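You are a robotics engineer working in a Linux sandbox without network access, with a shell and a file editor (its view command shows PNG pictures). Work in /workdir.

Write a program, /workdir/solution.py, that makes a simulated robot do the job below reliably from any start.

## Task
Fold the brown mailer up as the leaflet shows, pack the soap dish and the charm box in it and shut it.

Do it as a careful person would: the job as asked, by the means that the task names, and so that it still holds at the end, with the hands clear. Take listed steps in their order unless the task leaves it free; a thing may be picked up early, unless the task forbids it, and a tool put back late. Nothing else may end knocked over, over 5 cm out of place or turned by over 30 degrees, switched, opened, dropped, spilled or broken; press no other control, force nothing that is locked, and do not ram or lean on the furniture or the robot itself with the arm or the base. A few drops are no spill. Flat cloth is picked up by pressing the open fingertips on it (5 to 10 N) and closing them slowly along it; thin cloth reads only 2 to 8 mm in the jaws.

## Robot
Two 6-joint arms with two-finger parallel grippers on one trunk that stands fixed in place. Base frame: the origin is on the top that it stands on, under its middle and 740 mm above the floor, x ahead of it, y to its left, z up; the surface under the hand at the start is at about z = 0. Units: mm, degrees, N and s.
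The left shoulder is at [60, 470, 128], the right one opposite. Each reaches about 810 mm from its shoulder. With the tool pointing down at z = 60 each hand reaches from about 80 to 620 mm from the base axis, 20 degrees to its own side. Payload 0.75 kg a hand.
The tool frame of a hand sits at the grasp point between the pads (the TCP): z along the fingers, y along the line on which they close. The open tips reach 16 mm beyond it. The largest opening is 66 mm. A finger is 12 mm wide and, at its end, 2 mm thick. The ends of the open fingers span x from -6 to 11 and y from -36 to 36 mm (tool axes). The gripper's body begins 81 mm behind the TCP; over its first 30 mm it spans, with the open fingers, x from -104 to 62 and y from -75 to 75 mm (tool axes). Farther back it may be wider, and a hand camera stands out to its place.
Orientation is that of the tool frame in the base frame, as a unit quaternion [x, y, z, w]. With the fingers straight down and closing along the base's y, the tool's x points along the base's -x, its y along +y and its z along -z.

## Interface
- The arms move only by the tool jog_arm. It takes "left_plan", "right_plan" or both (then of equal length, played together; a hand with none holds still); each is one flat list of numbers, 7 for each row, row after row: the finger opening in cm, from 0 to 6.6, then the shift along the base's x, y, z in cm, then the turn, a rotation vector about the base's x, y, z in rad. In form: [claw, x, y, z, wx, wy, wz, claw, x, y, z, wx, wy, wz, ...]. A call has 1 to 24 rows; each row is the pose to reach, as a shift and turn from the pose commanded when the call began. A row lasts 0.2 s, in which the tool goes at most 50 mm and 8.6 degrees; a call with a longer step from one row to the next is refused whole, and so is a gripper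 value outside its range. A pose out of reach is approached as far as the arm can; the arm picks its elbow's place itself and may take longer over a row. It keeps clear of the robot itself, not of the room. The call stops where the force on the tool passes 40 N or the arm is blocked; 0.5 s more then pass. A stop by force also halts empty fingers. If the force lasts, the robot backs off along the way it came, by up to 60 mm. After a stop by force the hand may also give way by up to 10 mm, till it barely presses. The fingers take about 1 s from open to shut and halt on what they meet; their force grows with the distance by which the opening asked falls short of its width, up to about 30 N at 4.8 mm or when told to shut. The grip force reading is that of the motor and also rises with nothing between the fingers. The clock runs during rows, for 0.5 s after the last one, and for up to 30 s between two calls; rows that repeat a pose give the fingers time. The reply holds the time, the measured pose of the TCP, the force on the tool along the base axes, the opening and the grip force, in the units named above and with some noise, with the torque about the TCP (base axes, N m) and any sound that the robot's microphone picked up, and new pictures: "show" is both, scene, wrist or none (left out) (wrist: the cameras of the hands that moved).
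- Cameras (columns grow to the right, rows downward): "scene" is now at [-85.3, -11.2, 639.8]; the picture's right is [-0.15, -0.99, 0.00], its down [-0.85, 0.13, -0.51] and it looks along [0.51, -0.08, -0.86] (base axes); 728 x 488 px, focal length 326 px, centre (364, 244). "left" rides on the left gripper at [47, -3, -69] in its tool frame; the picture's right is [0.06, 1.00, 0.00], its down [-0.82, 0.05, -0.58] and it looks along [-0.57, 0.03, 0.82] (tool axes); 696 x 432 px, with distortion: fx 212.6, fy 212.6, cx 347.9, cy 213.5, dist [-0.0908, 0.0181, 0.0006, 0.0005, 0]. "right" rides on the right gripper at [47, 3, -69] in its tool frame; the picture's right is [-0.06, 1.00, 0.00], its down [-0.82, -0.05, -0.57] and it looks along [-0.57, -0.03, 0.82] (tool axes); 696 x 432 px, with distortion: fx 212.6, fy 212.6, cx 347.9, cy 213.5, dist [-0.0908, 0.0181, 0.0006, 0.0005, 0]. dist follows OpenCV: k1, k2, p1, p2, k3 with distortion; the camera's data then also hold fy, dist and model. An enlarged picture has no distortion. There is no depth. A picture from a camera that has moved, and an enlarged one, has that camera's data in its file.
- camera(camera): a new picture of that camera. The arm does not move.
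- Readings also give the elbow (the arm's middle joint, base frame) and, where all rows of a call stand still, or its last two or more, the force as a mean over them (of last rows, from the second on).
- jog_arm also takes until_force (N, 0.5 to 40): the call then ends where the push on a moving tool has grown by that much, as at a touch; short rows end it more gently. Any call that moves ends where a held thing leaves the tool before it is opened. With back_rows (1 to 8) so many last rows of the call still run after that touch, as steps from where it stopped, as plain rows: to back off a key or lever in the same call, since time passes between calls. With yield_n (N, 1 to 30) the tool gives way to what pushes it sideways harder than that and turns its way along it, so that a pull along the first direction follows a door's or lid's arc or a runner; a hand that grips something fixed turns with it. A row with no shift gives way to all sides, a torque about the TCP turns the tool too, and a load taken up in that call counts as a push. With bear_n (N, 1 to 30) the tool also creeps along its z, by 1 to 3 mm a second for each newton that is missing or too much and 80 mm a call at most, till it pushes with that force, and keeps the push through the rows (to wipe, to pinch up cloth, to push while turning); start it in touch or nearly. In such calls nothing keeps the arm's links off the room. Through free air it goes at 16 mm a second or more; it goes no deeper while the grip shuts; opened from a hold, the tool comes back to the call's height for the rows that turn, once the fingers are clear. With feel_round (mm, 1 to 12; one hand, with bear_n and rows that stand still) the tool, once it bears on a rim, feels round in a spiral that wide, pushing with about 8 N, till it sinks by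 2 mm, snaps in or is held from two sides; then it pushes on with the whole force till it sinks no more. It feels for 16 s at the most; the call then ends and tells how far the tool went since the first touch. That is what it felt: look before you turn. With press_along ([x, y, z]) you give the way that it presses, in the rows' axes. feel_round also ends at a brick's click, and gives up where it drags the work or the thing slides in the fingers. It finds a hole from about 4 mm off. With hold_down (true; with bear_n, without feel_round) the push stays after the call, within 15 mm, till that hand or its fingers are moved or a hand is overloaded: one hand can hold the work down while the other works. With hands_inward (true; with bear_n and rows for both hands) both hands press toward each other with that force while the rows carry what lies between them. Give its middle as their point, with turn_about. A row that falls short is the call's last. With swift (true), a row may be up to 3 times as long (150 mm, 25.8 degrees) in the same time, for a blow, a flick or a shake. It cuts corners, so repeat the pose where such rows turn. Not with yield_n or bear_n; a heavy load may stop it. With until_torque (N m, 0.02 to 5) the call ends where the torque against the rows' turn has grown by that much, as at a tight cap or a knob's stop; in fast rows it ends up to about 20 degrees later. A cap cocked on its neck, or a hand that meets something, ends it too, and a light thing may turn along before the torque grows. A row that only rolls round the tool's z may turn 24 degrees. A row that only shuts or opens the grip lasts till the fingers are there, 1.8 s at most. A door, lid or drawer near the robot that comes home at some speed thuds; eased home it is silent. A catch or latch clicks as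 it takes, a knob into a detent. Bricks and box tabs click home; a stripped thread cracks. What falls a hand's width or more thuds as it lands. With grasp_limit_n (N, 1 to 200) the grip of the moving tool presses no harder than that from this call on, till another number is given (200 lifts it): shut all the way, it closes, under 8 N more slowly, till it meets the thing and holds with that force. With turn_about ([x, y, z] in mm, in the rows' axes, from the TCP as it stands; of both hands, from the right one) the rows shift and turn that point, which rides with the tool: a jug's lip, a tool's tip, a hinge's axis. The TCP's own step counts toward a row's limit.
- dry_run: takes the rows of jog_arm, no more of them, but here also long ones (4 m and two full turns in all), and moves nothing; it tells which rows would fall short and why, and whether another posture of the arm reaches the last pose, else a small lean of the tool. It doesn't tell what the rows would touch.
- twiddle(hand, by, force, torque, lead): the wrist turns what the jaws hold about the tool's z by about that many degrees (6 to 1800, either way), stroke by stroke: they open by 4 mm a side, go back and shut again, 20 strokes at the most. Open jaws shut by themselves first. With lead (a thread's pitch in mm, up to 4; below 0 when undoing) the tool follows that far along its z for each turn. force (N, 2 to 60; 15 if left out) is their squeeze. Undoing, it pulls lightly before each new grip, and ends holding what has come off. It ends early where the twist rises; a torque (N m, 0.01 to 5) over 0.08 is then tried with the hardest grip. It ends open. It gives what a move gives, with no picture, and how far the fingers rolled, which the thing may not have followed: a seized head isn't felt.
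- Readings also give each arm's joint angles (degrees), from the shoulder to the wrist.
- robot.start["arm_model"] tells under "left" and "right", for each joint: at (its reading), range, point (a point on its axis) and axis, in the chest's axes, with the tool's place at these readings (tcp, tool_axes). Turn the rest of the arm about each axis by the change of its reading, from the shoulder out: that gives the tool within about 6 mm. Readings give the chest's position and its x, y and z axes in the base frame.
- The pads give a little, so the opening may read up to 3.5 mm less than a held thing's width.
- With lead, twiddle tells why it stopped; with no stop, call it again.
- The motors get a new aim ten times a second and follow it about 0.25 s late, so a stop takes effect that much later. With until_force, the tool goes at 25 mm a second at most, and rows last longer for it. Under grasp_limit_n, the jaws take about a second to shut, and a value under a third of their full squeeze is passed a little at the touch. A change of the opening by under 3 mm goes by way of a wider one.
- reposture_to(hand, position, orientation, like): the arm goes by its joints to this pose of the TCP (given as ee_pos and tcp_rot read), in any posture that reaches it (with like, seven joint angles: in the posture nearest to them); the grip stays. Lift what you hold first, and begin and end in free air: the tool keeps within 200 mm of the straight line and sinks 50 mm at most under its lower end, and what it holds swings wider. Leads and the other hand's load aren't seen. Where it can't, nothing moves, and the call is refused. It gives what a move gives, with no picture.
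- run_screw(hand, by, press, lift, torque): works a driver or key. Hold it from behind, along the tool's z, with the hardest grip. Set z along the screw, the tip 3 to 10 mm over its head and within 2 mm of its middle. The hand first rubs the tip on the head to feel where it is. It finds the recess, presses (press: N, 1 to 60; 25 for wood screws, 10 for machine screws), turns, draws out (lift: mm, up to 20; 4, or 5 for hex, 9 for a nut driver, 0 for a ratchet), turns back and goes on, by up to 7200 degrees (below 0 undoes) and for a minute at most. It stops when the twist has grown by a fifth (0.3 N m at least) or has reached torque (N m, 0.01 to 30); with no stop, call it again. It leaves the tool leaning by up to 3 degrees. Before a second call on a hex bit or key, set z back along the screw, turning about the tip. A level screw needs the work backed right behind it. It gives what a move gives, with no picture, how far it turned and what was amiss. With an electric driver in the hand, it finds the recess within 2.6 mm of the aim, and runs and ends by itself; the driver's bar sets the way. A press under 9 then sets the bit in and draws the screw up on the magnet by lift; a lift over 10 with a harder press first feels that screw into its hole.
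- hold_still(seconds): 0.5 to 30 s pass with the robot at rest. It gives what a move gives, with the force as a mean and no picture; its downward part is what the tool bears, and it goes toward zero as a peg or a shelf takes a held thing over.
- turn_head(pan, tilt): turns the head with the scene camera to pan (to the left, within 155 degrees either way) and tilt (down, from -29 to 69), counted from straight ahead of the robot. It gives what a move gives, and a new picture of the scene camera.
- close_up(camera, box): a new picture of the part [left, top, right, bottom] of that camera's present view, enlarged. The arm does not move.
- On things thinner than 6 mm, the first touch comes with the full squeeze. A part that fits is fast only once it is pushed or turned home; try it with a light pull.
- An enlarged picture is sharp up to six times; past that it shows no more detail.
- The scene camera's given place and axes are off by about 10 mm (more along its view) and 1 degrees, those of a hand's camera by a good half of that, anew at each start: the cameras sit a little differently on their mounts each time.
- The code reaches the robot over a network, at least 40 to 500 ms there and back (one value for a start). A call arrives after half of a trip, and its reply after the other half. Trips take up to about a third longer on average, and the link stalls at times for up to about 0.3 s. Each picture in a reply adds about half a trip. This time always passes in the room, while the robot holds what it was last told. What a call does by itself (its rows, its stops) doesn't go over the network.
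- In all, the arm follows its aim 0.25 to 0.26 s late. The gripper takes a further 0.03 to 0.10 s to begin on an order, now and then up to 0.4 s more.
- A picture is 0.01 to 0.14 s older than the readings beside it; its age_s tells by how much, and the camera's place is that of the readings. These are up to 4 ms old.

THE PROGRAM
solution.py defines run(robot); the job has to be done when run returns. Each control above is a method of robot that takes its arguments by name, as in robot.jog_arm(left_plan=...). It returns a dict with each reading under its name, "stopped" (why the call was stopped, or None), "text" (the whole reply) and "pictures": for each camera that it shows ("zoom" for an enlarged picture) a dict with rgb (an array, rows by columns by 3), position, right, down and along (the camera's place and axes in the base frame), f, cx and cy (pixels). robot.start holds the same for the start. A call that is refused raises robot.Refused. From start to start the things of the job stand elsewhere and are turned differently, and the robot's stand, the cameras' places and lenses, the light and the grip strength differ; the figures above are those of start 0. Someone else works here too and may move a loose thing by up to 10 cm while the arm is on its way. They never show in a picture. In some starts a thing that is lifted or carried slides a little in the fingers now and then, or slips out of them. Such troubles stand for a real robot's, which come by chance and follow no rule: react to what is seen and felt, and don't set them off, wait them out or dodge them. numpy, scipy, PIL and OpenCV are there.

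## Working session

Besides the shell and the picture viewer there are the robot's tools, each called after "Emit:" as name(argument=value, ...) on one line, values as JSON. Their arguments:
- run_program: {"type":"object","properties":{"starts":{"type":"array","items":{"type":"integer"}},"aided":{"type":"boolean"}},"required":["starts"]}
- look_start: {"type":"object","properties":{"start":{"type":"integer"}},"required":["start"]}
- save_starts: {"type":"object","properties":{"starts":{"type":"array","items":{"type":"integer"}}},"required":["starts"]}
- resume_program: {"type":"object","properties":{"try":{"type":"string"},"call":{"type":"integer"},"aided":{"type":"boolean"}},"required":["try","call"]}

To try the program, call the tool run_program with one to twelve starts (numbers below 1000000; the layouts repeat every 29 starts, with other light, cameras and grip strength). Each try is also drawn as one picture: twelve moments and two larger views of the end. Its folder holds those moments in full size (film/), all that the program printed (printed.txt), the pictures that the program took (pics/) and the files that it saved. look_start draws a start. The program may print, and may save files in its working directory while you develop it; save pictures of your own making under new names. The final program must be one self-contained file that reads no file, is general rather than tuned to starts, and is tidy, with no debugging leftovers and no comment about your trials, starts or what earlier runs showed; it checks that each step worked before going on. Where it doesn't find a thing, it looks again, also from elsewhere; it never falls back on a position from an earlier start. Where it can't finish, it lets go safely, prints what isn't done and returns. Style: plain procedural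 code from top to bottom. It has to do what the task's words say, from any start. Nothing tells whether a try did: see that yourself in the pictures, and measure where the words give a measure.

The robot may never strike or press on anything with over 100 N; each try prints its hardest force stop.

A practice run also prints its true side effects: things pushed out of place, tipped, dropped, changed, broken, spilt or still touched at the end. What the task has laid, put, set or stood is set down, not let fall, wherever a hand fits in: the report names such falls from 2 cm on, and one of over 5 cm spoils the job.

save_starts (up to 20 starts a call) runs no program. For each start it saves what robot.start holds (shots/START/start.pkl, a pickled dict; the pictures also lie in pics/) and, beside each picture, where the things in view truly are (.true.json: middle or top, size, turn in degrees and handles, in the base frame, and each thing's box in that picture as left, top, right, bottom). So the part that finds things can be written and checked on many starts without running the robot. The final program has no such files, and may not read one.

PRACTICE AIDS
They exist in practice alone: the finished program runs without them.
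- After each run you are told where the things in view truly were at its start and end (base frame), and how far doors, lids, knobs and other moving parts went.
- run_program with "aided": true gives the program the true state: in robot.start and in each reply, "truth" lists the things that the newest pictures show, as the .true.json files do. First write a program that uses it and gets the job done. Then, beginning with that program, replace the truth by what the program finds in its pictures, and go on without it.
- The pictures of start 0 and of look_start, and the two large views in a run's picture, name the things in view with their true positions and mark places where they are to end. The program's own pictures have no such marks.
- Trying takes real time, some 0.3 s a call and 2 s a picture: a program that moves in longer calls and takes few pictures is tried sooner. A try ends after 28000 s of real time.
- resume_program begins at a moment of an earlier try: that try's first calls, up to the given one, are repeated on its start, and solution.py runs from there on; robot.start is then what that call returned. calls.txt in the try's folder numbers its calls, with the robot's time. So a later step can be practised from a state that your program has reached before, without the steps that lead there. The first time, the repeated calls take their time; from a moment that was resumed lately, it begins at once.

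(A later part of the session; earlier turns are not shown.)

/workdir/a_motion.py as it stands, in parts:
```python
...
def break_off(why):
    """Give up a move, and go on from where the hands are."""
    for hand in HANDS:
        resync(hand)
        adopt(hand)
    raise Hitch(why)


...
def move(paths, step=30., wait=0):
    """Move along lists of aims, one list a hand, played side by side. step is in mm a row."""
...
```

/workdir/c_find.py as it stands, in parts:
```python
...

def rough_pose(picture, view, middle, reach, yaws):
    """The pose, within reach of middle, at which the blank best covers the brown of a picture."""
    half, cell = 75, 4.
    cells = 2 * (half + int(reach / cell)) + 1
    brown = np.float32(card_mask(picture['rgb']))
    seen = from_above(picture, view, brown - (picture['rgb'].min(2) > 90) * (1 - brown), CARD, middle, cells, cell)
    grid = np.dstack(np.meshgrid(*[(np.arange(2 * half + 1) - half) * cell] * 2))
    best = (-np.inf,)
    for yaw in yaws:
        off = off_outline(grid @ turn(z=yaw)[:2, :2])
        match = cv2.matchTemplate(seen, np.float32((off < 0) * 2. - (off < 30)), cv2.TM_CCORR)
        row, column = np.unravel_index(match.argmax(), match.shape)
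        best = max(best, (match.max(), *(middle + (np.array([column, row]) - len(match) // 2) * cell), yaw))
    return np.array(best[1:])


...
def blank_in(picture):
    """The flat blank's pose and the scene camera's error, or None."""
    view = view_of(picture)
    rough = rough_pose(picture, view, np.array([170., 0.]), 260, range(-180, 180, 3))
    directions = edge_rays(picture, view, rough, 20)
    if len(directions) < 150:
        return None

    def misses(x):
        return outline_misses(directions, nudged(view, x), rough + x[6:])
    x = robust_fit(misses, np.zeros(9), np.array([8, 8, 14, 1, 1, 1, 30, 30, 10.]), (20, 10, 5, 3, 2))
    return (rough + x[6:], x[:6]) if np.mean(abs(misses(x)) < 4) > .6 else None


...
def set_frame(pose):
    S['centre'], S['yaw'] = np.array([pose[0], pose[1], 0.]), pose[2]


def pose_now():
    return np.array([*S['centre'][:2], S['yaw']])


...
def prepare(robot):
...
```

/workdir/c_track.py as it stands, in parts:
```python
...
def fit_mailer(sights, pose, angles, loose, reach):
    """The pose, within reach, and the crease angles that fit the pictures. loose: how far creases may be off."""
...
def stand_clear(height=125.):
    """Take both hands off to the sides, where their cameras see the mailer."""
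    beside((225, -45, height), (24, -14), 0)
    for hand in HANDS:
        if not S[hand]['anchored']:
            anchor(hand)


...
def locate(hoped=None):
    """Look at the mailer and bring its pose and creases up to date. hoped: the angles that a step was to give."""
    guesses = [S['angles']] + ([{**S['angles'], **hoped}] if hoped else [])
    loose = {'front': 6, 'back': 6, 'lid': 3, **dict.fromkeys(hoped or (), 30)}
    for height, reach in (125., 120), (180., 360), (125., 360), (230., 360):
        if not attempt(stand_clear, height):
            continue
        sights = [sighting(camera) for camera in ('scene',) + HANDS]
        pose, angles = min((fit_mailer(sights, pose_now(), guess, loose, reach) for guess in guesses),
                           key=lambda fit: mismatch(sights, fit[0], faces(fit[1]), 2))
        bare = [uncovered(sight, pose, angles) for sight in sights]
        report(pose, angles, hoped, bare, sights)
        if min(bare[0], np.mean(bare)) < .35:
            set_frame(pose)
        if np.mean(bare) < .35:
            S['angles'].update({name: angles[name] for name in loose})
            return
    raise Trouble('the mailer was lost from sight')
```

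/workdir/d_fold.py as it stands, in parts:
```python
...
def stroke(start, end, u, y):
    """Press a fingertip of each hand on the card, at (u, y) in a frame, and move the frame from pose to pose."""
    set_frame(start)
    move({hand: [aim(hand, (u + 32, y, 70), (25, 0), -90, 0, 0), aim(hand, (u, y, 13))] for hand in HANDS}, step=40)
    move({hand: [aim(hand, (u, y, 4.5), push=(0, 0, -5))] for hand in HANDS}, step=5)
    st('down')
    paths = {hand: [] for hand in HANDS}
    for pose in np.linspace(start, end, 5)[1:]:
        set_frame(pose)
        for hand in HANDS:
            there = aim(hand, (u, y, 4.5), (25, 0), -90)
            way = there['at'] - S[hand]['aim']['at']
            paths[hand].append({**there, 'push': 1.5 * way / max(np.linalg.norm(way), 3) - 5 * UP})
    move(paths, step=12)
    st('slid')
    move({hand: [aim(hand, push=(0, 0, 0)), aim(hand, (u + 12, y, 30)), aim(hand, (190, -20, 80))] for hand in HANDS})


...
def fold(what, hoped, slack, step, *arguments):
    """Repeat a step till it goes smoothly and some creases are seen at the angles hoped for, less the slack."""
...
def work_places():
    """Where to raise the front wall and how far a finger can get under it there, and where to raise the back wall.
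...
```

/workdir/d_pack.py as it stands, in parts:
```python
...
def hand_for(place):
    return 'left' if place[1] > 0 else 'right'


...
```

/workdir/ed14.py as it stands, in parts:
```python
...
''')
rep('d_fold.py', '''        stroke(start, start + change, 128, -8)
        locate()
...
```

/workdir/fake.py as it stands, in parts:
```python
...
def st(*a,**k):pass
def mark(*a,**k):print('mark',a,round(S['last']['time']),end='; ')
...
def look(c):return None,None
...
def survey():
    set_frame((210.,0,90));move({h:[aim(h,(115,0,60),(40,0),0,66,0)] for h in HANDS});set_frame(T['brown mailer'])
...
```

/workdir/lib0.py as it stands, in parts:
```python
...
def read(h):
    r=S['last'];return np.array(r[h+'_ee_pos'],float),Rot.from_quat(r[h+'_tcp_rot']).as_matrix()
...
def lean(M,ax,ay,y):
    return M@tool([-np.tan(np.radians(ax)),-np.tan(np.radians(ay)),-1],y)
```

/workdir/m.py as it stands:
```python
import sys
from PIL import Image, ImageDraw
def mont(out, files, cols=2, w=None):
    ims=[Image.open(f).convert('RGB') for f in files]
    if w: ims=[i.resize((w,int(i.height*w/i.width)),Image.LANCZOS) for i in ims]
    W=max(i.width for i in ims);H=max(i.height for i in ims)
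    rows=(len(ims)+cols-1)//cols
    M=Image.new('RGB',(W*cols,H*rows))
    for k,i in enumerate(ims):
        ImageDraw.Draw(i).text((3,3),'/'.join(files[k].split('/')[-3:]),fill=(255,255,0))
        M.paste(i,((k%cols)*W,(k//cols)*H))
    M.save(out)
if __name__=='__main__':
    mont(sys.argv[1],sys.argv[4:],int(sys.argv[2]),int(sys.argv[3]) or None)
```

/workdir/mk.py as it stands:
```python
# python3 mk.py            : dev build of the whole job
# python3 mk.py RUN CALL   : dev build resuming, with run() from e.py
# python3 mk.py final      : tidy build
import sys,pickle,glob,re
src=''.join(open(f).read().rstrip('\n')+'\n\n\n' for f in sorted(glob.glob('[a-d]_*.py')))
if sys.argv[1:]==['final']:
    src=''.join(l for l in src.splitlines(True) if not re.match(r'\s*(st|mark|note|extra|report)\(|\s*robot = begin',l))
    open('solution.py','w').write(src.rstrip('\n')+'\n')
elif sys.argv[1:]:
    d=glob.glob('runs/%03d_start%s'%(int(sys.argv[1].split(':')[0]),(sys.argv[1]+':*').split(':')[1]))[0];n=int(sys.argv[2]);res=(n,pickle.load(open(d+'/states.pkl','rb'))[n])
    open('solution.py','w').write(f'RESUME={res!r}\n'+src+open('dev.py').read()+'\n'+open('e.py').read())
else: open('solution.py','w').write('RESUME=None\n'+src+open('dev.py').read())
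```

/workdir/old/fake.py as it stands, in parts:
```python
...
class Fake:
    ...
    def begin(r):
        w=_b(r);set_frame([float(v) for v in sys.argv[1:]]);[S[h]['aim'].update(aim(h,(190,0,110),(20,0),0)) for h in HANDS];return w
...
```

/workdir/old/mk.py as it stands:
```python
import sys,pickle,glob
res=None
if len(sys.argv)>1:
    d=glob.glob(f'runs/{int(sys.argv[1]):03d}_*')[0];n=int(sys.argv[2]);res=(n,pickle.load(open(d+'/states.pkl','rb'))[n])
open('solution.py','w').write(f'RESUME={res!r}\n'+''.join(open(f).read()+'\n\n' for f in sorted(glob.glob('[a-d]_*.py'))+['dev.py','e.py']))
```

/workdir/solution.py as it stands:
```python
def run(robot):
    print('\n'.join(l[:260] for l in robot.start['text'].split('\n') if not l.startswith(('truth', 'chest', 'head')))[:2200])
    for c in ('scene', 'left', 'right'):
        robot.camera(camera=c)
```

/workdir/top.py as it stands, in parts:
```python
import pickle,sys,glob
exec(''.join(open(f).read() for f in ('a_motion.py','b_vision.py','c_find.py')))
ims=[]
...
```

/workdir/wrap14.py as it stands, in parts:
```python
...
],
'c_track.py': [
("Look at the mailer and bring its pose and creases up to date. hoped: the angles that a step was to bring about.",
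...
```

Emit:
resume_program(try="107_start174", call=44)

```text
start 174: the program ran to its end; ended at 78 s after 3 calls; force stops 1, the hardest at 40 N; side effects: none; picture: runs/109_start174/film.png
truly, at the start (base frame, mm): brown mailer middle [99.0, -143.0, 2.0], turned -97.0 degrees; soap dish middle [310.0, -415.0, 9.0], turned 176.0 degrees; brown mailer inside top [103.0, -143.0, 3.0], turned -97.0 degrees; charm box middle [183.0, 131.0, 9.0], turned -167.0 degrees; marbled canister middle [555.0, 495.0, 55.0], turned -89.0 degrees; marbled canister middle [565.0, 380.0, 55.0], turned -98.0 degrees; folded teal t-shirt middle [355.0, 656.0, 30.0], turned -89.0 degrees; brown mailer right lid wing middle [257.0, -261.0, 2.0], turned to 0.0 degrees (shut 90.0, open 0.0); folded teal t-shirt middle [361.0, 662.0, 10.0], turned -91.0 degrees; brown mailer right back ear middle [170.0, -262.0, 2.0], turned to 0.0 degrees (shut 90.0, open 0.0); pen pot middle [560.0, 250.0, 49.0], turned -90.0 degrees; tape dispenser middle [535.0, -470.0, 36.0], turned -102.0 degrees; brown mailer right inner wall middle [77.0, -324.0, 2.0], turned to 0.0 degrees (shut 90.0, open 0.0); brown mailer right wall top middle [81.0, -292.0, 2.0], turned to 0.0 degrees (shut 90.0, open 0.0); brown mailer tuck flap middle [348.0, -173.0, 2.0], turned to -0.0 degrees (shut 90.0, open 0.0); brown mailer lid middle [268.0, -163.0, 2.0], turned to -0.0 degrees (shut 90.0, open 0.0)
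truly, at the end (base frame, mm): brown mailer middle [98.0, -136.0, 2.0], turned -96.0 degrees; soap dish middle [310.0, -415.0, 9.0], turned 176.0 degrees; brown mailer inside top [102.0, -136.0, 3.0], turned -96.0 degrees; charm box middle [250.0, 346.0, 9.0], turned 162.0 degrees; brown mailer left outer wall middle [111.0, -19.0, 2.0], turned to -0.0 degrees (shut 90.0, open 0.0); brown mailer right outer wall middle [85.0, -253.0, 2.0], turned to 0.0 degrees (shut 90.0, open 0.0); brown mailer left wall top middle [115.0, 14.0, 2.0], turned to 0.0 degrees (shut 90.0, open 0.0); brown mailer right back ear middle [171.0, -254.0, 2.0], turned to 0.1 degrees (shut 90.0, open 0.0); brown mailer right wall top middle [82.0, -286.0, 2.0], turned to 0.3 degrees (shut 90.0, open 0.0); brown mailer left back ear middle [194.0, -36.0, 2.0], turned to 0.0 degrees (shut 90.0, open 0.0); brown mailer left inner wall middle [118.0, 46.0, 2.0], turned to 0.0 degrees (shut 90.0, open 0.0); brown mailer right inner wall middle [78.0, -318.0, 2.0], turned to 0.0 degrees (shut 90.0, open 0.0); brown mailer left front ear middle [26.0, -17.0, 2.0], turned to 0.0 degrees (shut 90.0, open 0.0); brown mailer back wall middle [184.0, -145.0, 2.0], turned to 0.0 degrees (shut 90.0, open 0.0); brown mailer right front ear middle [2.0, -236.0, 2.0], turned to 0.0 degrees (shut 90.0, open 0.0); brown mailer right lid wing middle [258.0, -253.0, 2.0], turned to 0.1 degrees (shut 90.0, open 0.0)
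truly, parts that move: brown mailer right lid wing turns from 90 (shut) to 0 (open) degrees: 0 at the start, 0 to 0.1 on the way, 0.1 at the end; brown mailer right back ear turns from 90 (shut) to 0 (open) degrees: 0 at the start, 0 to 0.1 on the way, 0.1 at the end; brown mailer right inner wall turns from 90 (shut) to 0 (open) degrees: 0 at the start, 0 to 0 on the way, 0 at the end; brown mailer right wall top turns from 90 (shut) to 0 (open) degrees: 0 at the start, 0 to 0.3 on the way, 0.3 at the end; brown mailer tuck flap turns from 90 (shut) to 0 (open) degrees: -0 at the start, -0 to -0 on the way, -0 at the end; brown mailer lid turns from 90 (shut) to 0 (open) degrees: -0 at the start, -0 to -0 on the way, -0 at the end; brown mailer right outer wall turns from 90 (shut) to 0 (open) degrees: -0 at the start, -0 to -0 on the way, 0 at the end; brown mailer back wall turns from 90 (shut) to 0 (open) degrees: -0 at the start, -0 to -0 on the way, 0 at the end
time: 76.0
left_ee_pos: [119.2, -32.7, 17.7]
left_tcp_rot: [0.0, 0.978, -0.206, 0.0]
left_wrist_force: [0.1, 1.5, -0.3]
left_wrist_torque: [0.0, 0.03, -0.03]
left_width: 0.0
left_finger_force: 23.2
left_joint angles: [82.0, 25.2, 0.0, 100.2, 6.2, 31.2, 77.3]
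left_elbow: [86.5, 287.7, 376.4]
right_ee_pos: [120.0, -243.4, 18.1]
right_tcp_rot: [0.003, 0.979, 0.205, -0.009]
right_wrist_force: [0.3, 1.8, -0.5]
right_wrist_torque: [0.0, -0.01, -0.02]
right_width: 0.0
right_finger_force: 0.0
right_joint angles: [66.5, -17.1, 0.0, 157.6, 30.1, 20.6, 40.2]
right_elbow: [45.9, -499.0, 433.0]
left joints allow a turn about the tool's z of: [160.0, -90.0]
right joints allow a turn about the tool's z of: [60.0, -210.0]
stops so far: 1, the hardest at 40 N
stopped in row 3 (right hand): the force on the tool passed its limit at 40 N (the readings are from after the stop); the commanded pose is now the measured one
```

```bash
cd /workdir && cp old/c14/solution_B.py solution.py; ls runs/109_start174/pics | grep png; python3 m.py v/a.png 2 640 $(ls runs/109_start174/pics/*_scene.png | tail -1) $(ls runs/109_start174/pics/*_right.png | tail -1)
```

```text
058_scene.png
059_left.png
060_right.png
```

View /workdir/v/a.png

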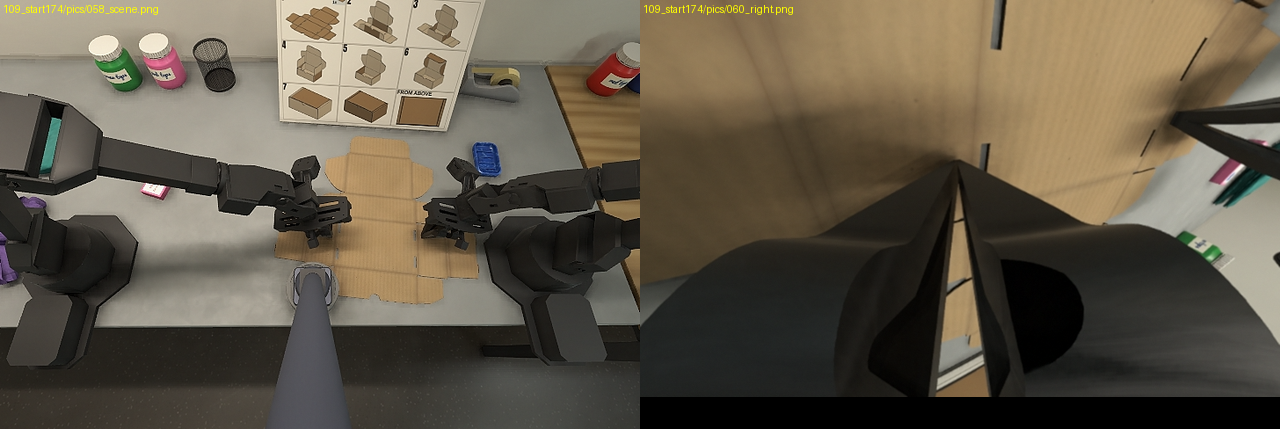

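```bash
cd /workdir && cat > ed15.py <<'EOF'
def rep(f, a, b):
    s = open(f).read(); assert s.count(a) == 1, (f, a); open(f, 'w').write(s.replace(a, b))
rep('c_find.py', '''def rough_pose(picture, view, middle, reach, yaws):
    """The pose, within reach of middle, at which the blank best covers the brown of a picture."""
    half, cell = 75, 4.
''', '''def rough_pose(picture, view):
    """The pose, anywhere between the arms, at which the flat blank best covers the brown of a picture."""
    middle, reach, half, cell = np.array([170., 0.]), 260, 75, 4.
''')
rep('c_find.py', "    for yaw in yaws:\n", "    for yaw in range(-180, 180, 3):\n")
rep('c_find.py', "rough_pose(picture, view, np.array([170., 0.]), 260, range(-180, 180, 3))", "rough_pose(picture, view)")
rep('c_track.py', '''        pose, angles = min((fit_mailer(sights, pose_now(), guess, loose, reach) for guess in guesses),
''', '''        poses = [pose_now()] + ([rough_pose(*look('scene'))] if max(S['angles'].values()) < 35 else [])
        pose, angles = min((fit_mailer(sights, pose, guess, loose, reach) for pose in poses for guess in guesses),
''')
rep('d_fold.py', '''    set_frame(start)
    move({hand: [aim(hand, (u + 32, y, 70), (25, 0), -90, 0, 0), aim(hand, (u, y, 13))] for hand in HANDS}, step=40)
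''', '''    def lean(hand):
        """Less outward near the shoulder, where the arm is cramped."""
        return np.clip((np.linalg.norm((aim(hand, (u, y, 0))['at'] - SHOULDER[hand])[:2]) - 170) / 5, 10, 25), 0
    set_frame(start)
    move({hand: [aim(hand, (u + 32, y, 70), lean(hand), -90, 0, 0), aim(hand, (u, y, 13))] for hand in HANDS}, step=40)
''')
rep('d_fold.py', "there = aim(hand, (u, y, 4.5), (25, 0), -90)", "there = aim(hand, (u, y, 4.5), lean(hand), -90)")
EOF
python3 ed15.py && grep -n "rough_pose" [a-d]_*.py && awk 'length>120 {print FILENAME":"FNR}' [a-d]_*.py; python3 mk.py && for n in 0 6 15; do timeout 300 python3 fake.py $n 2>&1 | grep -vE "^mark" | cut -c1-200 | tail -6; done
cat > e2.py <<'EOF'


def run(robot):
    robot = begin(robot)
    prepare(robot)
    survey()
    mark('surveyed')
    _send, n = send, [0]
    def broken(rows):
        import sys
        f = sys._getframe(2)
        if f.f_code.co_name == 'stroke' and 'paths' in f.f_locals and sys._getframe(1).f_locals['step'] == 12:
            n[0] += 1
            if n[0] in (1, 3) or (sys._getframe(3).f_code.co_name == 'slide' and len(n) == 1):
                if sys._getframe(3).f_code.co_name == 'slide': n.append(1)
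                k = 2 if n[0] == 1 else len(rows['left']) // 2
                _send({h: rows[h][:k] for h in HANDS})
                break_off('test')
        _send(rows)
    globals()['send'] = broken
    stand_clear()
    front, under, back = work_places()
    fold('turn the mailer round', {}, 0, turn_round)
    fold('clear the way', {}, 0, make_room, front, back, S['bench'])
    fold('raise the front wall', {'front': 88}, 8, raise_front_wall, hand_for(back + [0, 1, 0]), front, under)
    st('end', 2)
EOF
python3 mk.py && cat e2.py >> solution.py
```

```text
c_find.py:20:def rough_pose(picture, view):
c_find.py:46:    rough = rough_pose(picture, view)
c_track.py:146:        poses = [pose_now()] + ([rough_pose(*look('scene'))] if max(S['angles'].values()) < 35 else [])
time 814.199999999996
{('leaflet', 'f', 'hover'): 25, ('post', 'f', 'stroke'): 19, ('leaflet', 'f', 'hold'): 31, ('leaflet', 'f', 'unhold'): 33, ('post', 'f', 'press_crease'): 34, ('leaflet', 'f', 'press_crease'): 23, ('le
time 847.5999999999956
{('post', 'f', 'stroke'): 22, ('leaflet', 'f', 'hold'): 31, ('leaflet', 'f', 'unhold'): 33, ('post', 'f', 'press_crease'): 34, ('leaflet', 'f', 'press_crease'): 23, ('leaflet', 'f', 'raise_back_wall')
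time 725.1999999999978
{}
```

```bash
cd /workdir && ls && cat e2.py && wc -l solution.py && tail -80 solution.py
```

```text
__pycache__
a_motion.py
b_vision.py
c_find.py
c_track.py
c_wares.py
cases
d_fold.py
d_pack.py
d_shut.py
d_zmain.py
dev.py
e.py
e2.py
ed14.py
ed15.py
ends.py
fake.py
fit1.py
fit2.py
fit3.py
last.sh
lastp.py
lg.sh
lib.py
lib0.py
lid.sh
log.txt
m.py
mk.py
mkset.py
old
pics
rect0.py
runs
shots
solution.py
start0
t1.py
t10.py
t11.py
t12.py
t13.py
t2.py
t3.py
t4.py
t5.py
t6.py
t7.py
t8.py
t9.py
tc.py
tk.py
tl.py
top.py
v
wrap14.py
x_sag.py


def run(robot):
    robot = begin(robot)
    prepare(robot)
    survey()
    mark('surveyed')
    _send, n = send, [0]
    def broken(rows):
        import sys
        f = sys._getframe(2)
        if f.f_code.co_name == 'stroke' and 'paths' in f.f_locals and sys._getframe(1).f_locals['step'] == 12:
            n[0] += 1
            if n[0] in (1, 3) or (sys._getframe(3).f_code.co_name == 'slide' and len(n) == 1):
                if sys._getframe(3).f_code.co_name == 'slide': n.append(1)
                k = 2 if n[0] == 1 else len(rows['left']) // 2
                _send({h: rows[h][:k] for h in HANDS})
                break_off('test')
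        _send(rows)
    globals()['send'] = broken
    stand_clear()
    front, under, back = work_places()
    fold('turn the mailer round', {}, 0, turn_round)
    fold('clear the way', {}, 0, make_room, front, back, S['bench'])
    fold('raise the front wall', {'front': 88}, 8, raise_front_wall, hand_for(back + [0, 1, 0]), front, under)
    st('end', 2)
1811 solution.py
    st('end', 2)


import pickle,time
LOG=open('log.txt','w',buffering=1)
def note(*a): print(*a,file=LOG)
np.set_printoptions(precision=1,suppress=True,linewidth=200)
PICS=2
class Wrap:
    def __init__(s,robot,n): s.r=robot;s.start=robot.start;s.Refused=robot.Refused;s.n=n;s.states={}
    def __getattr__(s,k):
        def f(**kw):
            s.n+=1
            return getattr(s.r,k)(**kw)
        return f
def mark(tag=''):
    w=S['robot'];w.states[w.n]=pickle.dumps({a:({x:y for x,y in b.items() if x!='pictures'} if a=='last' else b) for a,b in S.items() if a not in('robot','sights')})
    pickle.dump(w.states,open('states.pkl','wb'));note('MARK',w.n,tag,'t',S['last']['time'],time.strftime('%H:%M:%S'))
def begin(robot):
    w=Wrap(robot,RESUME[0] if RESUME else 0)
    if RESUME: S.update(pickle.loads(RESUME[1]));S['robot']=w;[S[h].setdefault('anchored',True) for h in HANDS]
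    return w
def extra(r,short):
    if r['stopped'] or short: note('   |',' | '.join(l for l in r['text'].split('\n') if not l.startswith(('left_','right_','time','chest','head','truth','left j','right j','stops so')))[:400])
def A(r=None):
    r=r or S['robot'].camera(camera='scene');r={'truth':r.get('truth') or []};o={t['name'][13:]:t['now'] for t in r.get('truth',[]) if 'now' in t}
    for t in r.get('truth',[]):
        if t['name']=='brown mailer lid': o['Z']=t['centre'][2]
    m=[(*map(int,t['centre']),t['yaw'],t['tilt']) for t in r.get('truth',[]) if t['name']=='brown mailer']
    m+=[int(round(((np.array(t['centre'])-u['centre'])@turn(z=u['yaw']))[0])) for t in r.get('truth',[]) for u in r['truth'] if u['name']=='brown mailer' and t['name'] in WARES and t['centre'][2]>10]
    return ' '.join(''.join(w[0] for w in k.split())+('g' if 'wing' in k else '')+'=%.0f'%v for k,v in sorted(o.items()) if abs(v)>1.5)+' '+str(m)
def st(tag='',look=0):
    note(' ',S['robot'].n,tag,*[f"{h[0]}{fingertip(h)} F{force(h).round().astype(int)}w{S['last'][h+'_width']:.0f}" for h in HANDS if fingertip(h)[0]<185 or fingertip(h)[2]<90],A(None if look>=PICS else S['last']))
def err(h): return side_axes(h).T@miss(h)
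def show_q(h,**k): print('   q',h,joints_for(h,{**S[h]['aim'],**aim(h,**k)}))
def zoom(P=(0,0,30),w=200):
    c=S['robot'].camera(camera='scene')['pictures']['scene'];u,v=project(c,view_of(c),S['centre']+turn(z=S['yaw'])@P)[0]
    return S['robot'].close_up(camera='scene',box=[int(u-w/2),int(v-w*.4),int(u+w/2),int(v+w*.4)])
_command=command
WARN={}
def command(hand,aim):
    q0=S[hand]['q'];r=_command(hand,aim);q=S[hand]['q'];w=[]
    if q[4]<11: w.append('singular')
    if not(-102<q[1]<68 and 6<q[2]<174 and abs(q[3])<165 and q[4]<123 and abs(q[5])<168): w.append('limit')
    if abs(q-q0).max()>25: w.append('jump')
    if w:
        key=(hand,tuple(w),tuple(np.round(aim['at']/40)))
        if key not in WARN: WARN[key]=1;note('   WARN',hand,w,q.round(0),'at',side_axes(hand).T@(aim['at']-S['centre']))
    return r
def report(pose,angles,hoped,bare,sights):
    note('   loc',pose,pose-pose_now(),np.round(100*np.array(bare)).astype(int),' '.join(f"{''.join(map(str,k))}={angles[k]:.0f}" for k in {'front':0,'back':0,**(hoped or {})}),'|',A(S['last']))
    n=S['robot'].n
    pickle.dump(dict(sights=[{k:(np.uint8(v) if k in('card','valid') else v) for k,v in s.items() if isinstance(k,str)} for s in sights],pose=pose_now(),angles=S['angles'],hoped=hoped or {},fit=(pose,angles),truth=A(S['last'])),open(f'loc{n}.pkl','wb'))
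def force(hand): return side_axes(hand).T @ S['last'][hand + '_wrist_force']


def run(robot):
    robot = begin(robot)
    prepare(robot)
    survey()
    mark('surveyed')
    _send, n = send, [0]
    def broken(rows):
        import sys
        f = sys._getframe(2)
        if f.f_code.co_name == 'stroke' and 'paths' in f.f_locals and sys._getframe(1).f_locals['step'] == 12:
            n[0] += 1
            if n[0] in (1, 3) or (sys._getframe(3).f_code.co_name == 'slide' and len(n) == 1):
                if sys._getframe(3).f_code.co_name == 'slide': n.append(1)
                k = 2 if n[0] == 1 else len(rows['left']) // 2
                _send({h: rows[h][:k] for h in HANDS})
                break_off('test')
        _send(rows)
    globals()['send'] = broken
    stand_clear()
    front, under, back = work_places()
    fold('turn the mailer round', {}, 0, turn_round)
    fold('clear the way', {}, 0, make_room, front, back, S['bench'])
    fold('raise the front wall', {'front': 88}, 8, raise_front_wall, hand_for(back + [0, 1, 0]), front, under)
    st('end', 2)
```

Emit:
run_program(starts=[174,180,130], aided=true)

```text
start 174: the program ran to its end; ended at 343 s after 193 calls; force stops 0; side effects: none; picture: runs/110_start174/film.png
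truly, at the start (base frame, mm): brown mailer middle [99.0, -143.0, 2.0], turned -97.0 degrees; soap dish middle [310.0, -415.0, 9.0], turned 176.0 degrees; brown mailer inside top [103.0, -143.0, 3.0], turned -97.0 degrees; charm box middle [183.0, 131.0, 9.0], turned -167.0 degrees; marbled canister middle [555.0, 495.0, 55.0], turned -89.0 degrees; marbled canister middle [565.0, 380.0, 55.0], turned -98.0 degrees; folded teal t-shirt middle [355.0, 656.0, 30.0], turned -89.0 degrees; brown mailer right lid wing middle [257.0, -261.0, 2.0], turned to 0.0 degrees (shut 90.0, open 0.0); folded teal t-shirt middle [361.0, 662.0, 10.0], turned -91.0 degrees; brown mailer right back ear middle [170.0, -262.0, 2.0], turned to 0.0 degrees (shut 90.0, open 0.0); pen pot middle [560.0, 250.0, 49.0], turned -90.0 degrees; tape dispenser middle [535.0, -470.0, 36.0], turned -102.0 degrees; brown mailer right inner wall middle [77.0, -324.0, 2.0], turned to 0.0 degrees (shut 90.0, open 0.0); brown mailer right wall top middle [81.0, -292.0, 2.0], turned to 0.0 degrees (shut 90.0, open 0.0); brown mailer tuck flap middle [348.0, -173.0, 2.0], turned to -0.0 degrees (shut 90.0, open 0.0); brown mailer lid middle [268.0, -163.0, 2.0], turned to -0.0 degrees (shut 90.0, open 0.0)
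truly, at the end (base frame, mm): brown mailer middle [194.0, -2.0, 2.0], turned 92.0 degrees; soap dish middle [310.0, -415.0, 9.0], turned 176.0 degrees; brown mailer inside top [190.0, -2.0, 3.0], turned 92.0 degrees; charm box middle [250.0, 346.0, 9.0], turned 162.0 degrees; brown mailer left inner wall middle [200.0, -185.0, 2.0], turned to 0.0 degrees (shut 90.0, open 0.0); brown mailer right inner wall middle [189.0, 181.0, 2.0], turned to 0.0 degrees (shut 90.0, open 0.0); brown mailer right front ear middle [253.0, 109.0, 29.0], turned to -10.9 degrees (shut 90.0, open 0.0); brown mailer left front ear middle [260.0, -110.0, 29.0], turned to -10.9 degrees (shut 90.0, open 0.0); brown mailer left wall top middle [199.0, -153.0, 2.0], turned to 0.2 degrees (shut 90.0, open 0.0); brown mailer right wall top middle [190.0, 148.0, 2.0], turned to 0.3 degrees (shut 90.0, open 0.0); brown mailer left outer wall middle [198.0, -120.0, 2.0], turned to 0.2 degrees (shut 90.0, open 0.0); brown mailer right outer wall middle [191.0, 116.0, 2.0], turned to 0.0 degrees (shut 90.0, open 0.0); brown mailer left back ear middle [113.0, -115.0, 2.0], turned to 0.3 degrees (shut 90.0, open 0.0); brown mailer right back ear middle [106.0, 105.0, 2.0], turned to 0.3 degrees (shut 90.0, open 0.0); brown mailer front wall middle [252.0, -1.0, 31.0], turned to 87.5 degrees (shut 90.0, open 0.0); leaflet middle [504.0, -131.0, 133.0], turned -94.0 degrees
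truly, parts that move: brown mailer right lid wing turns from 90 (shut) to 0 (open) degrees: 0 at the start, 0 to 0.3 on the way, 0.3 at the end; brown mailer right back ear turns from 90 (shut) to 0 (open) degrees: 0 at the start, 0 to 0.3 on the way, 0.3 at the end; brown mailer right inner wall turns from 90 (shut) to 0 (open) degrees: 0 at the start, 0 to 0.1 on the way, 0 at the end; brown mailer right wall top turns from 90 (shut) to 0 (open) degrees: 0 at the start, 0 to 0.4 on the way, 0.3 at the end; brown mailer tuck flap turns from 90 (shut) to 0 (open) degrees: -0 at the start, -0 to -0 on the way, -0 at the end; brown mailer lid turns from 90 (shut) to 0 (open) degrees: -0 at the start, -0 to 0.1 on the way, -0 at the end; brown mailer right outer wall turns from 90 (shut) to 0 (open) degrees: -0 at the start, -0 to 0.1 on the way, 0 at the end; brown mailer back wall turns from 90 (shut) to 0 (open) degrees: -0 at the start, -0 to 0.1 on the way, -0 at the end
A step has to be done again: test.
A step has to be done again: test.
A step has to be done again: test.

start 180: the program ran to its end; ended at 302 s after 175 calls; force stops 0; side effects: none; picture: runs/110_start180/film.png
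truly, at the start (base frame, mm): brown mailer middle [167.0, 60.0, 2.0], turned -51.0 degrees; soap dish middle [65.0, -316.0, 9.0], turned 140.0 degrees; brown mailer inside top [170.0, 62.0, 3.0], turned -51.0 degrees; charm box middle [143.0, 325.0, 9.0], turned 36.0 degrees; brown mailer right wall top middle [261.0, -58.0, 2.0], turned to 0.0 degrees (shut 90.0, open 0.0); brown mailer right inner wall middle [281.0, -83.0, 2.0], turned to 0.0 degrees (shut 90.0, open 0.0); brown mailer right outer wall middle [241.0, -32.0, 2.0], turned to -0.0 degrees (shut 90.0, open 0.0); brown mailer right back ear middle [301.0, 27.0, 2.0], turned to 0.0 degrees (shut 90.0, open 0.0); brown mailer right front ear middle [169.0, -79.0, 2.0], turned to -0.0 degrees (shut 90.0, open 0.0); leaflet middle [510.0, 13.0, 133.0], turned -93.0 degrees; brown mailer right lid wing middle [362.0, 90.0, 2.0], turned to 0.0 degrees (shut 90.0, open 0.0); brown mailer back wall middle [234.0, 114.0, 2.0], turned to -0.0 degrees (shut 90.0, open 0.0); brown mailer tuck flap middle [362.0, 217.0, 2.0], turned to -0.0 degrees (shut 90.0, open 0.0); brown mailer front wall middle [100.0, 6.0, 2.0], turned to 0.0 degrees (shut 90.0, open 0.0); brown mailer left lid wing middle [238.0, 244.0, 2.0], turned to 0.0 degrees (shut 90.0, open 0.0); pen pot middle [560.0, 350.0, 49.0], turned -90.0 degrees
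truly, at the end (base frame, mm): brown mailer middle [197.0, -2.0, 2.0], turned 87.0 degrees; soap dish middle [65.0, -316.0, 9.0], turned 140.0 degrees; brown mailer inside top [193.0, -2.0, 3.0], turned 87.0 degrees; charm box middle [253.0, 467.0, 9.0], turned 85.0 degrees; brown mailer left inner wall middle [187.0, -185.0, 2.0], turned to 0.0 degrees (shut 90.0, open 0.0); brown mailer right inner wall middle [207.0, 181.0, 2.0], turned to -0.0 degrees (shut 90.0, open 0.0); brown mailer left front ear middle [254.0, -115.0, 30.0], turned to -14.2 degrees (shut 90.0, open 0.0); brown mailer left wall top middle [188.0, -153.0, 2.0], turned to 0.3 degrees (shut 90.0, open 0.0); brown mailer right front ear middle [266.0, 103.0, 30.0], turned to -14.2 degrees (shut 90.0, open 0.0); brown mailer right wall top middle [205.0, 148.0, 2.0], turned to 0.4 degrees (shut 90.0, open 0.0); brown mailer left outer wall middle [190.0, -120.0, 2.0], turned to 0.0 degrees (shut 90.0, open 0.0); brown mailer right outer wall middle [203.0, 116.0, 2.0], turned to 0.0 degrees (shut 90.0, open 0.0); brown mailer left back ear middle [106.0, -107.0, 2.0], turned to 0.1 degrees (shut 90.0, open 0.0); brown mailer right back ear middle [118.0, 112.0, 2.0], turned to 0.2 degrees (shut 90.0, open 0.0); brown mailer front wall middle [254.0, -5.0, 31.0], turned to 88.8 degrees (shut 90.0, open 0.0); brown mailer right lid wing middle [31.0, 106.0, 2.0], turned to 0.2 degrees (shut 90.0, open 0.0)
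truly, parts that move: brown mailer right wall top turns from 90 (shut) to 0 (open) degrees: 0 at the start, 0 to 0.4 on the way, 0.4 at the end; brown mailer right inner wall turns from 90 (shut) to 0 (open) degrees: 0 at the start, 0 to 0 on the way, -0 at the end; brown mailer right outer wall turns from 90 (shut) to 0 (open) degrees: -0 at the start, -0 to 0.1 on the way, 0 at the end; brown mailer right back ear turns from 90 (shut) to 0 (open) degrees: 0 at the start, 0 to 0.3 on the way, 0.2 at the end; brown mailer right front ear turns from 90 (shut) to 0 (open) degrees: -0 at the start, -30.1 to 0.1 on the way, -14.2 at the end; brown mailer right lid wing turns from 90 (shut) to 0 (open) degrees: 0 at the start, 0 to 0.2 on the way, 0.2 at the end; brown mailer back wall turns from 90 (shut) to 0 (open) degrees: -0 at the start, -0.1 to -0 on the way, -0 at the end; brown mailer tuck flap turns from 90 (shut) to 0 (open) degrees: -0 at the start, -0 to -0 on the way, 0 at the end
A step has to be done again: test.
A step has to be done again: test.
A step has to be done again: test.

start 130: the program ran to its end; ended at 231 s after 120 calls; force stops 0; side effects: none; picture: runs/110_start130/film.png
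truly, at the start (base frame, mm): brown mailer middle [188.0, -48.0, 2.0], turned 53.0 degrees; soap dish middle [236.0, 227.0, 9.0], turned -167.0 degrees; brown mailer inside top [185.0, -46.0, 3.0], turned 53.0 degrees; charm box middle [149.0, -296.0, 9.0], turned -20.0 degrees; brown mailer right front ear middle [322.0, -11.0, 2.0], turned to -0.0 degrees (shut 90.0, open 0.0); brown mailer right inner wall middle [298.0, 99.0, 2.0], turned to 0.0 degrees (shut 90.0, open 0.0); brown mailer right wall top middle [278.0, 73.0, 2.0], turned to 0.0 degrees (shut 90.0, open 0.0); brown mailer right outer wall middle [259.0, 47.0, 2.0], turned to -0.0 degrees (shut 90.0, open 0.0); brown mailer front wall middle [257.0, -99.0, 2.0], turned to 0.0 degrees (shut 90.0, open 0.0); brown mailer right back ear middle [186.0, 91.0, 2.0], turned to 0.0 degrees (shut 90.0, open 0.0); brown mailer left front ear middle [191.0, -187.0, 2.0], turned to -0.0 degrees (shut 90.0, open 0.0); brown mailer back wall middle [119.0, 3.0, 2.0], turned to -0.0 degrees (shut 90.0, open 0.0); brown mailer left outer wall middle [118.0, -143.0, 2.0], turned to -0.0 degrees (shut 90.0, open 0.0); brown mailer right lid wing middle [110.0, 133.0, 2.0], turned to 0.0 degrees (shut 90.0, open 0.0); brown mailer left wall top middle [98.0, -169.0, 2.0], turned to 0.0 degrees (shut 90.0, open 0.0); brown mailer left inner wall middle [79.0, -195.0, 2.0], turned to 0.0 degrees (shut 90.0, open 0.0)
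truly, at the end (base frame, mm): brown mailer middle [320.0, -4.0, 2.0], turned 89.0 degrees; soap dish middle [258.0, 348.0, 9.0], turned -163.0 degrees; brown mailer inside top [316.0, -4.0, 3.0], turned 89.0 degrees; charm box middle [253.0, -348.0, 9.0], turned -35.0 degrees; brown mailer right inner wall middle [324.0, 179.0, 2.0], turned to -0.0 degrees (shut 90.0, open 0.0); brown mailer left inner wall middle [315.0, -187.0, 2.0], turned to -0.0 degrees (shut 90.0, open 0.0); brown mailer left front ear middle [382.0, -114.0, 30.0], turned to -19.2 degrees (shut 90.0, open 0.0); brown mailer left wall top middle [316.0, -154.0, 2.0], turned to 0.5 degrees (shut 90.0, open 0.0); brown mailer right wall top middle [323.0, 147.0, 2.0], turned to 0.5 degrees (shut 90.0, open 0.0); brown mailer right front ear middle [387.0, 103.0, 30.0], turned to -19.2 degrees (shut 90.0, open 0.0); brown mailer left outer wall middle [317.0, -122.0, 2.0], turned to 0.0 degrees (shut 90.0, open 0.0); brown mailer right outer wall middle [323.0, 114.0, 2.0], turned to 0.1 degrees (shut 90.0, open 0.0); brown mailer left back ear middle [232.0, -111.0, 2.0], turned to 0.1 degrees (shut 90.0, open 0.0); brown mailer right back ear middle [238.0, 108.0, 2.0], turned to 0.2 degrees (shut 90.0, open 0.0); brown mailer front wall middle [376.0, -5.0, 31.0], turned to 89.9 degrees (shut 90.0, open 0.0); brown mailer left lid wing middle [146.0, -98.0, 2.0], turned to 0.0 degrees (shut 90.0, open 0.0)
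truly, parts that move: brown mailer right front ear turns from 90 (shut) to 0 (open) degrees: -0 at the start, -38.8 to 0.1 on the way, -19.2 at the end; brown mailer right inner wall turns from 90 (shut) to 0 (open) degrees: 0 at the start, 0 to 0 on the way, -0 at the end; brown mailer right wall top turns from 90 (shut) to 0 (open) degrees: 0 at the start, 0 to 0.6 on the way, 0.5 at the end; brown mailer right outer wall turns from 90 (shut) to 0 (open) degrees: -0 at the start, -0.1 to 0.2 on the way, 0.1 at the end; brown mailer front wall turns from 90 (shut) to 0 (open) degrees: 0 at the start, 0 to 151.2 on the way, 89.9 at the end; brown mailer right back ear turns from 90 (shut) to 0 (open) degrees: 0 at the start, 0 to 0.2 on the way, 0.2 at the end; brown mailer left front ear turns from 90 (shut) to 0 (open) degrees: -0 at the start, -38.8 to -0 on the way, -19.2 at the end; brown mailer back wall turns from 90 (shut) to 0 (open) degrees: -0 at the start, -0 to 0.1 on the way, -0 at the end
A step has to be done again: test.
A step has to be done again: test.
```

```bash
cd /workdir && for s in 174 180 130; do echo == $s; grep -E "loc|WARN|end" runs/110_start$s/log.txt | cut -c1-200; done; python3 mk.py final && python3 -m py_compile solution.py && wc -l solution.py && diff old/c14/solution_B.py solution.py
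```

```text
== 174
   loc [ 102.3 -115.4  -96.6] [ -16.  -113.2 -186.6] [8 8 3] front=2 back=-2 | Z=2 [(98, -116, 2, -97.0, 0)]
   loc [ 98.5  -4.1 263.5] [ 0.1 -4.1  0.1] [10  2  2] front=8 back=-1 | Z=2 [(95, -3, 2, -97.0, 0)]
   loc [  98.6   -2.4 -116.7] [  -9.1   15.1 -179.2] [11  8  7] front=6 back=-2 |  [(95, -2, 2, -117.0, 0)]
   loc [ 105.    -4.7 -155.5] [  -1.4   -4.7 -343.8] [13  2  1] front=-1 back=-2 | Z=2 [(102, -3, 2, -156.0, 0)]
   loc [148.4   5.4 170.9] [-13.6   5.4  21.4] [13  2  1] front=-1 back=-2 | Z=2 [(146, 6, 2, 170.0, 0)]
   loc [165.9   0.7 133.1] [ 3.9  0.7 17.2] [8 2 1] front=-2 back=-2 |  [(162, 1, 2, 133.0, 0)]
   loc [166.2   0.6 133.1] [ 0.3 -0.1 -0. ] [8 4 3] front=-3 back=-2 |  [(162, 1, 2, 133.0, 0)]
   loc [166.2   0.7 133.1] [-0.   0.1  0. ] [8 4 3] front=-3 back=-2 |  [(162, 1, 2, 133.0, 0)]
   WARN left ['limit'] [-100.    1.  129.   34.   40. -168.] at [144.   -8.   41.5]
   WARN left ['limit'] [ -98.    6.  129.   38.   34. -171.] at [128.  -8.  13.]
   loc [177.6  -2.5 115.6] [-20.4  -2.5  25.6] [12  2  1] front=-2 back=-2 |  [(175, -3, 2, 115.0, 0)]
   loc [195.7  -1.9  94.8] [-2.3 -1.9  4.8] [16  2  2] front=-4 back=-3 |  [(192, -2, 2, 94.0, 0)]
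   loc [199.3  -1.2  90.4] [ 1.3 -1.2  0.4] [15  2  2] front=-4 back=-3 |  [(195, -2, 2, 90.0, 0)]
   loc [198.   -2.2  92.1] [-1.2 -0.9  1.7] [16  3  2] front=89 back=-3 | fw=88 lfe=-11 rfe=-11 [(194, -2, 2, 92.0, 0)]
  192 end fw=88 lfe=-11 rfe=-11 [(194, -2, 2, 92.0, 0)]
== 180
   loc [161.9  53.9 -46.6] [  36.6   33.9 -164.1] [5 2 3] front=-0 back=-1 |  [(162, 53, 2, -47.0, 0)]
   loc [145.7   7.6  -9.5] [  8.4   7.6 -17.9] [14  1  3] front=-0 back=-0 | Z=2 [(147, 6, 2, -9.0, 0)]
   loc [149.4   1.3   7.1] [   1.6  -12.7 -110.4] [14  2  4] front=-0 back=0 | Z=2 [(151, 0, 2, 7.0, 0)]
   loc [146.5  -6.   41.8] [-15.8  -6.  -20.4] [10  2  2] front=-2 back=-0 |  [(148, -7, 2, 42.0, 0)]
   loc [165.8  -6.   76.2] [-14.2  -6.  -13.8] [18  2  1] front=-2 back=1 |  [(168, -8, 2, 76.0, 0)]
   loc [166.4  -5.9  76.3] [0.6 0.1 0.1] [18  3  1] front=-2 back=0 |  [(168, -8, 2, 76.0, 0)]
   loc [166.2  -5.9  76.3] [-0.1 -0.  -0. ] [18  3  1] front=-2 back=0 |  [(168, -8, 2, 76.0, 0)]
   loc [180.6  -0.7  82. ] [-17.4  -0.7  -8. ] [17  2  1] front=-2 back=1 |  [(183, -3, 2, 82.0, 0)]
   loc [193.3   2.2  87.5] [-4.7  2.2 -2.5] [16  2  1] front=-2 back=1 |  [(195, 0, 2, 87.0, 0)]
   loc [195.   -0.2  87. ] [ 1.8 -2.5 -0.5] [17  3  2] front=90 back=0 | fw=89 lfe=-14 rfe=-14 [(197, -2, 2, 87.0, 0)]
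  174 end fw=89 lfe=-14 rfe=-14 [(197, -2, 2, 87.0, 0)]
== 130
   loc [183.3 -49.1  53.7] [ 0.6 -0.  -0. ] [14  3  2] front=-3 back=-2 |  [(188, -48, 2, 53.0, 0)]
   loc [183.3 -49.1  53.7] [-0.  0.  0.] [14  3  2] front=-3 back=-2 |  [(188, -48, 2, 53.0, 0)]
   loc [191.8 -46.8  55.9] [-120.2  -46.8  -34.1] [14  2  2] front=1 back=-2 |  [(199, -45, 2, 56.0, 0)]
   loc [298.6  -3.6  83.5] [-13.4  -3.6  -6.5] [7 2 1] front=6 back=-0 |  [(304, -3, 2, 83.0, 0)]
   loc [303.9  -2.8  85.6] [-8.1 -2.8 -4.4] [6 2 1] front=6 back=-0 |  [(309, -3, 2, 86.0, 0)]
   loc [311.1  -0.3  89. ] [-0.9 -0.3 -1. ] [5 2 1] front=6 back=0 |  [(316, 0, 2, 89.0, 0)]
   loc [314.8  -3.7  88.8] [ 3.7 -3.5 -0.2] [5 2 1] front=89 back=1 | fw=90 lfe=-19 rfe=-19 [(320, -4, 2, 89.0, 0)]
  119 end fw=90 lfe=-19 rfe=-19 [(320, -4, 2, 89.0, 0)]
1660 solution.py
451,453c451,453
< def rough_pose(picture, view, middle, reach, yaws):
<     """The pose, within reach of middle, at which the blank best covers the brown of a picture."""
<     half, cell = 75, 4.
---
> def rough_pose(picture, view):
>     """The pose, anywhere between the arms, at which the flat blank best covers the brown of a picture."""
>     middle, reach, half, cell = np.array([170., 0.]), 260, 75, 4.
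459c459
<     for yaw in yaws:
---
>     for yaw in range(-180, 180, 3):
477c477
<     rough = rough_pose(picture, view, np.array([170., 0.]), 260, range(-180, 180, 3))
---
>     rough = rough_pose(picture, view)
757c757,758
<         pose, angles = min((fit_mailer(sights, pose_now(), guess, loose, reach) for guess in guesses),
---
>         poses = [pose_now()] + ([rough_pose(*look('scene'))] if max(S['angles'].values()) < 35 else [])
>         pose, angles = min((fit_mailer(sights, pose, guess, loose, reach) for pose in poses for guess in guesses),
845a847,849
>     def lean(hand):
>         """Less outward near the shoulder, where the arm is cramped."""
>         return np.clip((np.linalg.norm((aim(hand, (u, y, 0))['at'] - SHOULDER[hand])[:2]) - 170) / 5, 10, 25), 0
847c851
<     move({hand: [aim(hand, (u + 32, y, 70), (25, 0), -90, 0, 0), aim(hand, (u, y, 13))] for hand in HANDS}, step=40)
---
>     move({hand: [aim(hand, (u + 32, y, 70), lean(hand), -90, 0, 0), aim(hand, (u, y, 13))] for hand in HANDS}, step=40)
853c857
<             there = aim(hand, (u, y, 4.5), (25, 0), -90)
---
>             there = aim(hand, (u, y, 4.5), lean(hand), -90)
```

```bash
cd /workdir && cp solution.py old/c14/solution_C.py && md5sum solution.py
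```

```text
583bb76232f5c4a303e4bf030cf42103  solution.py
```

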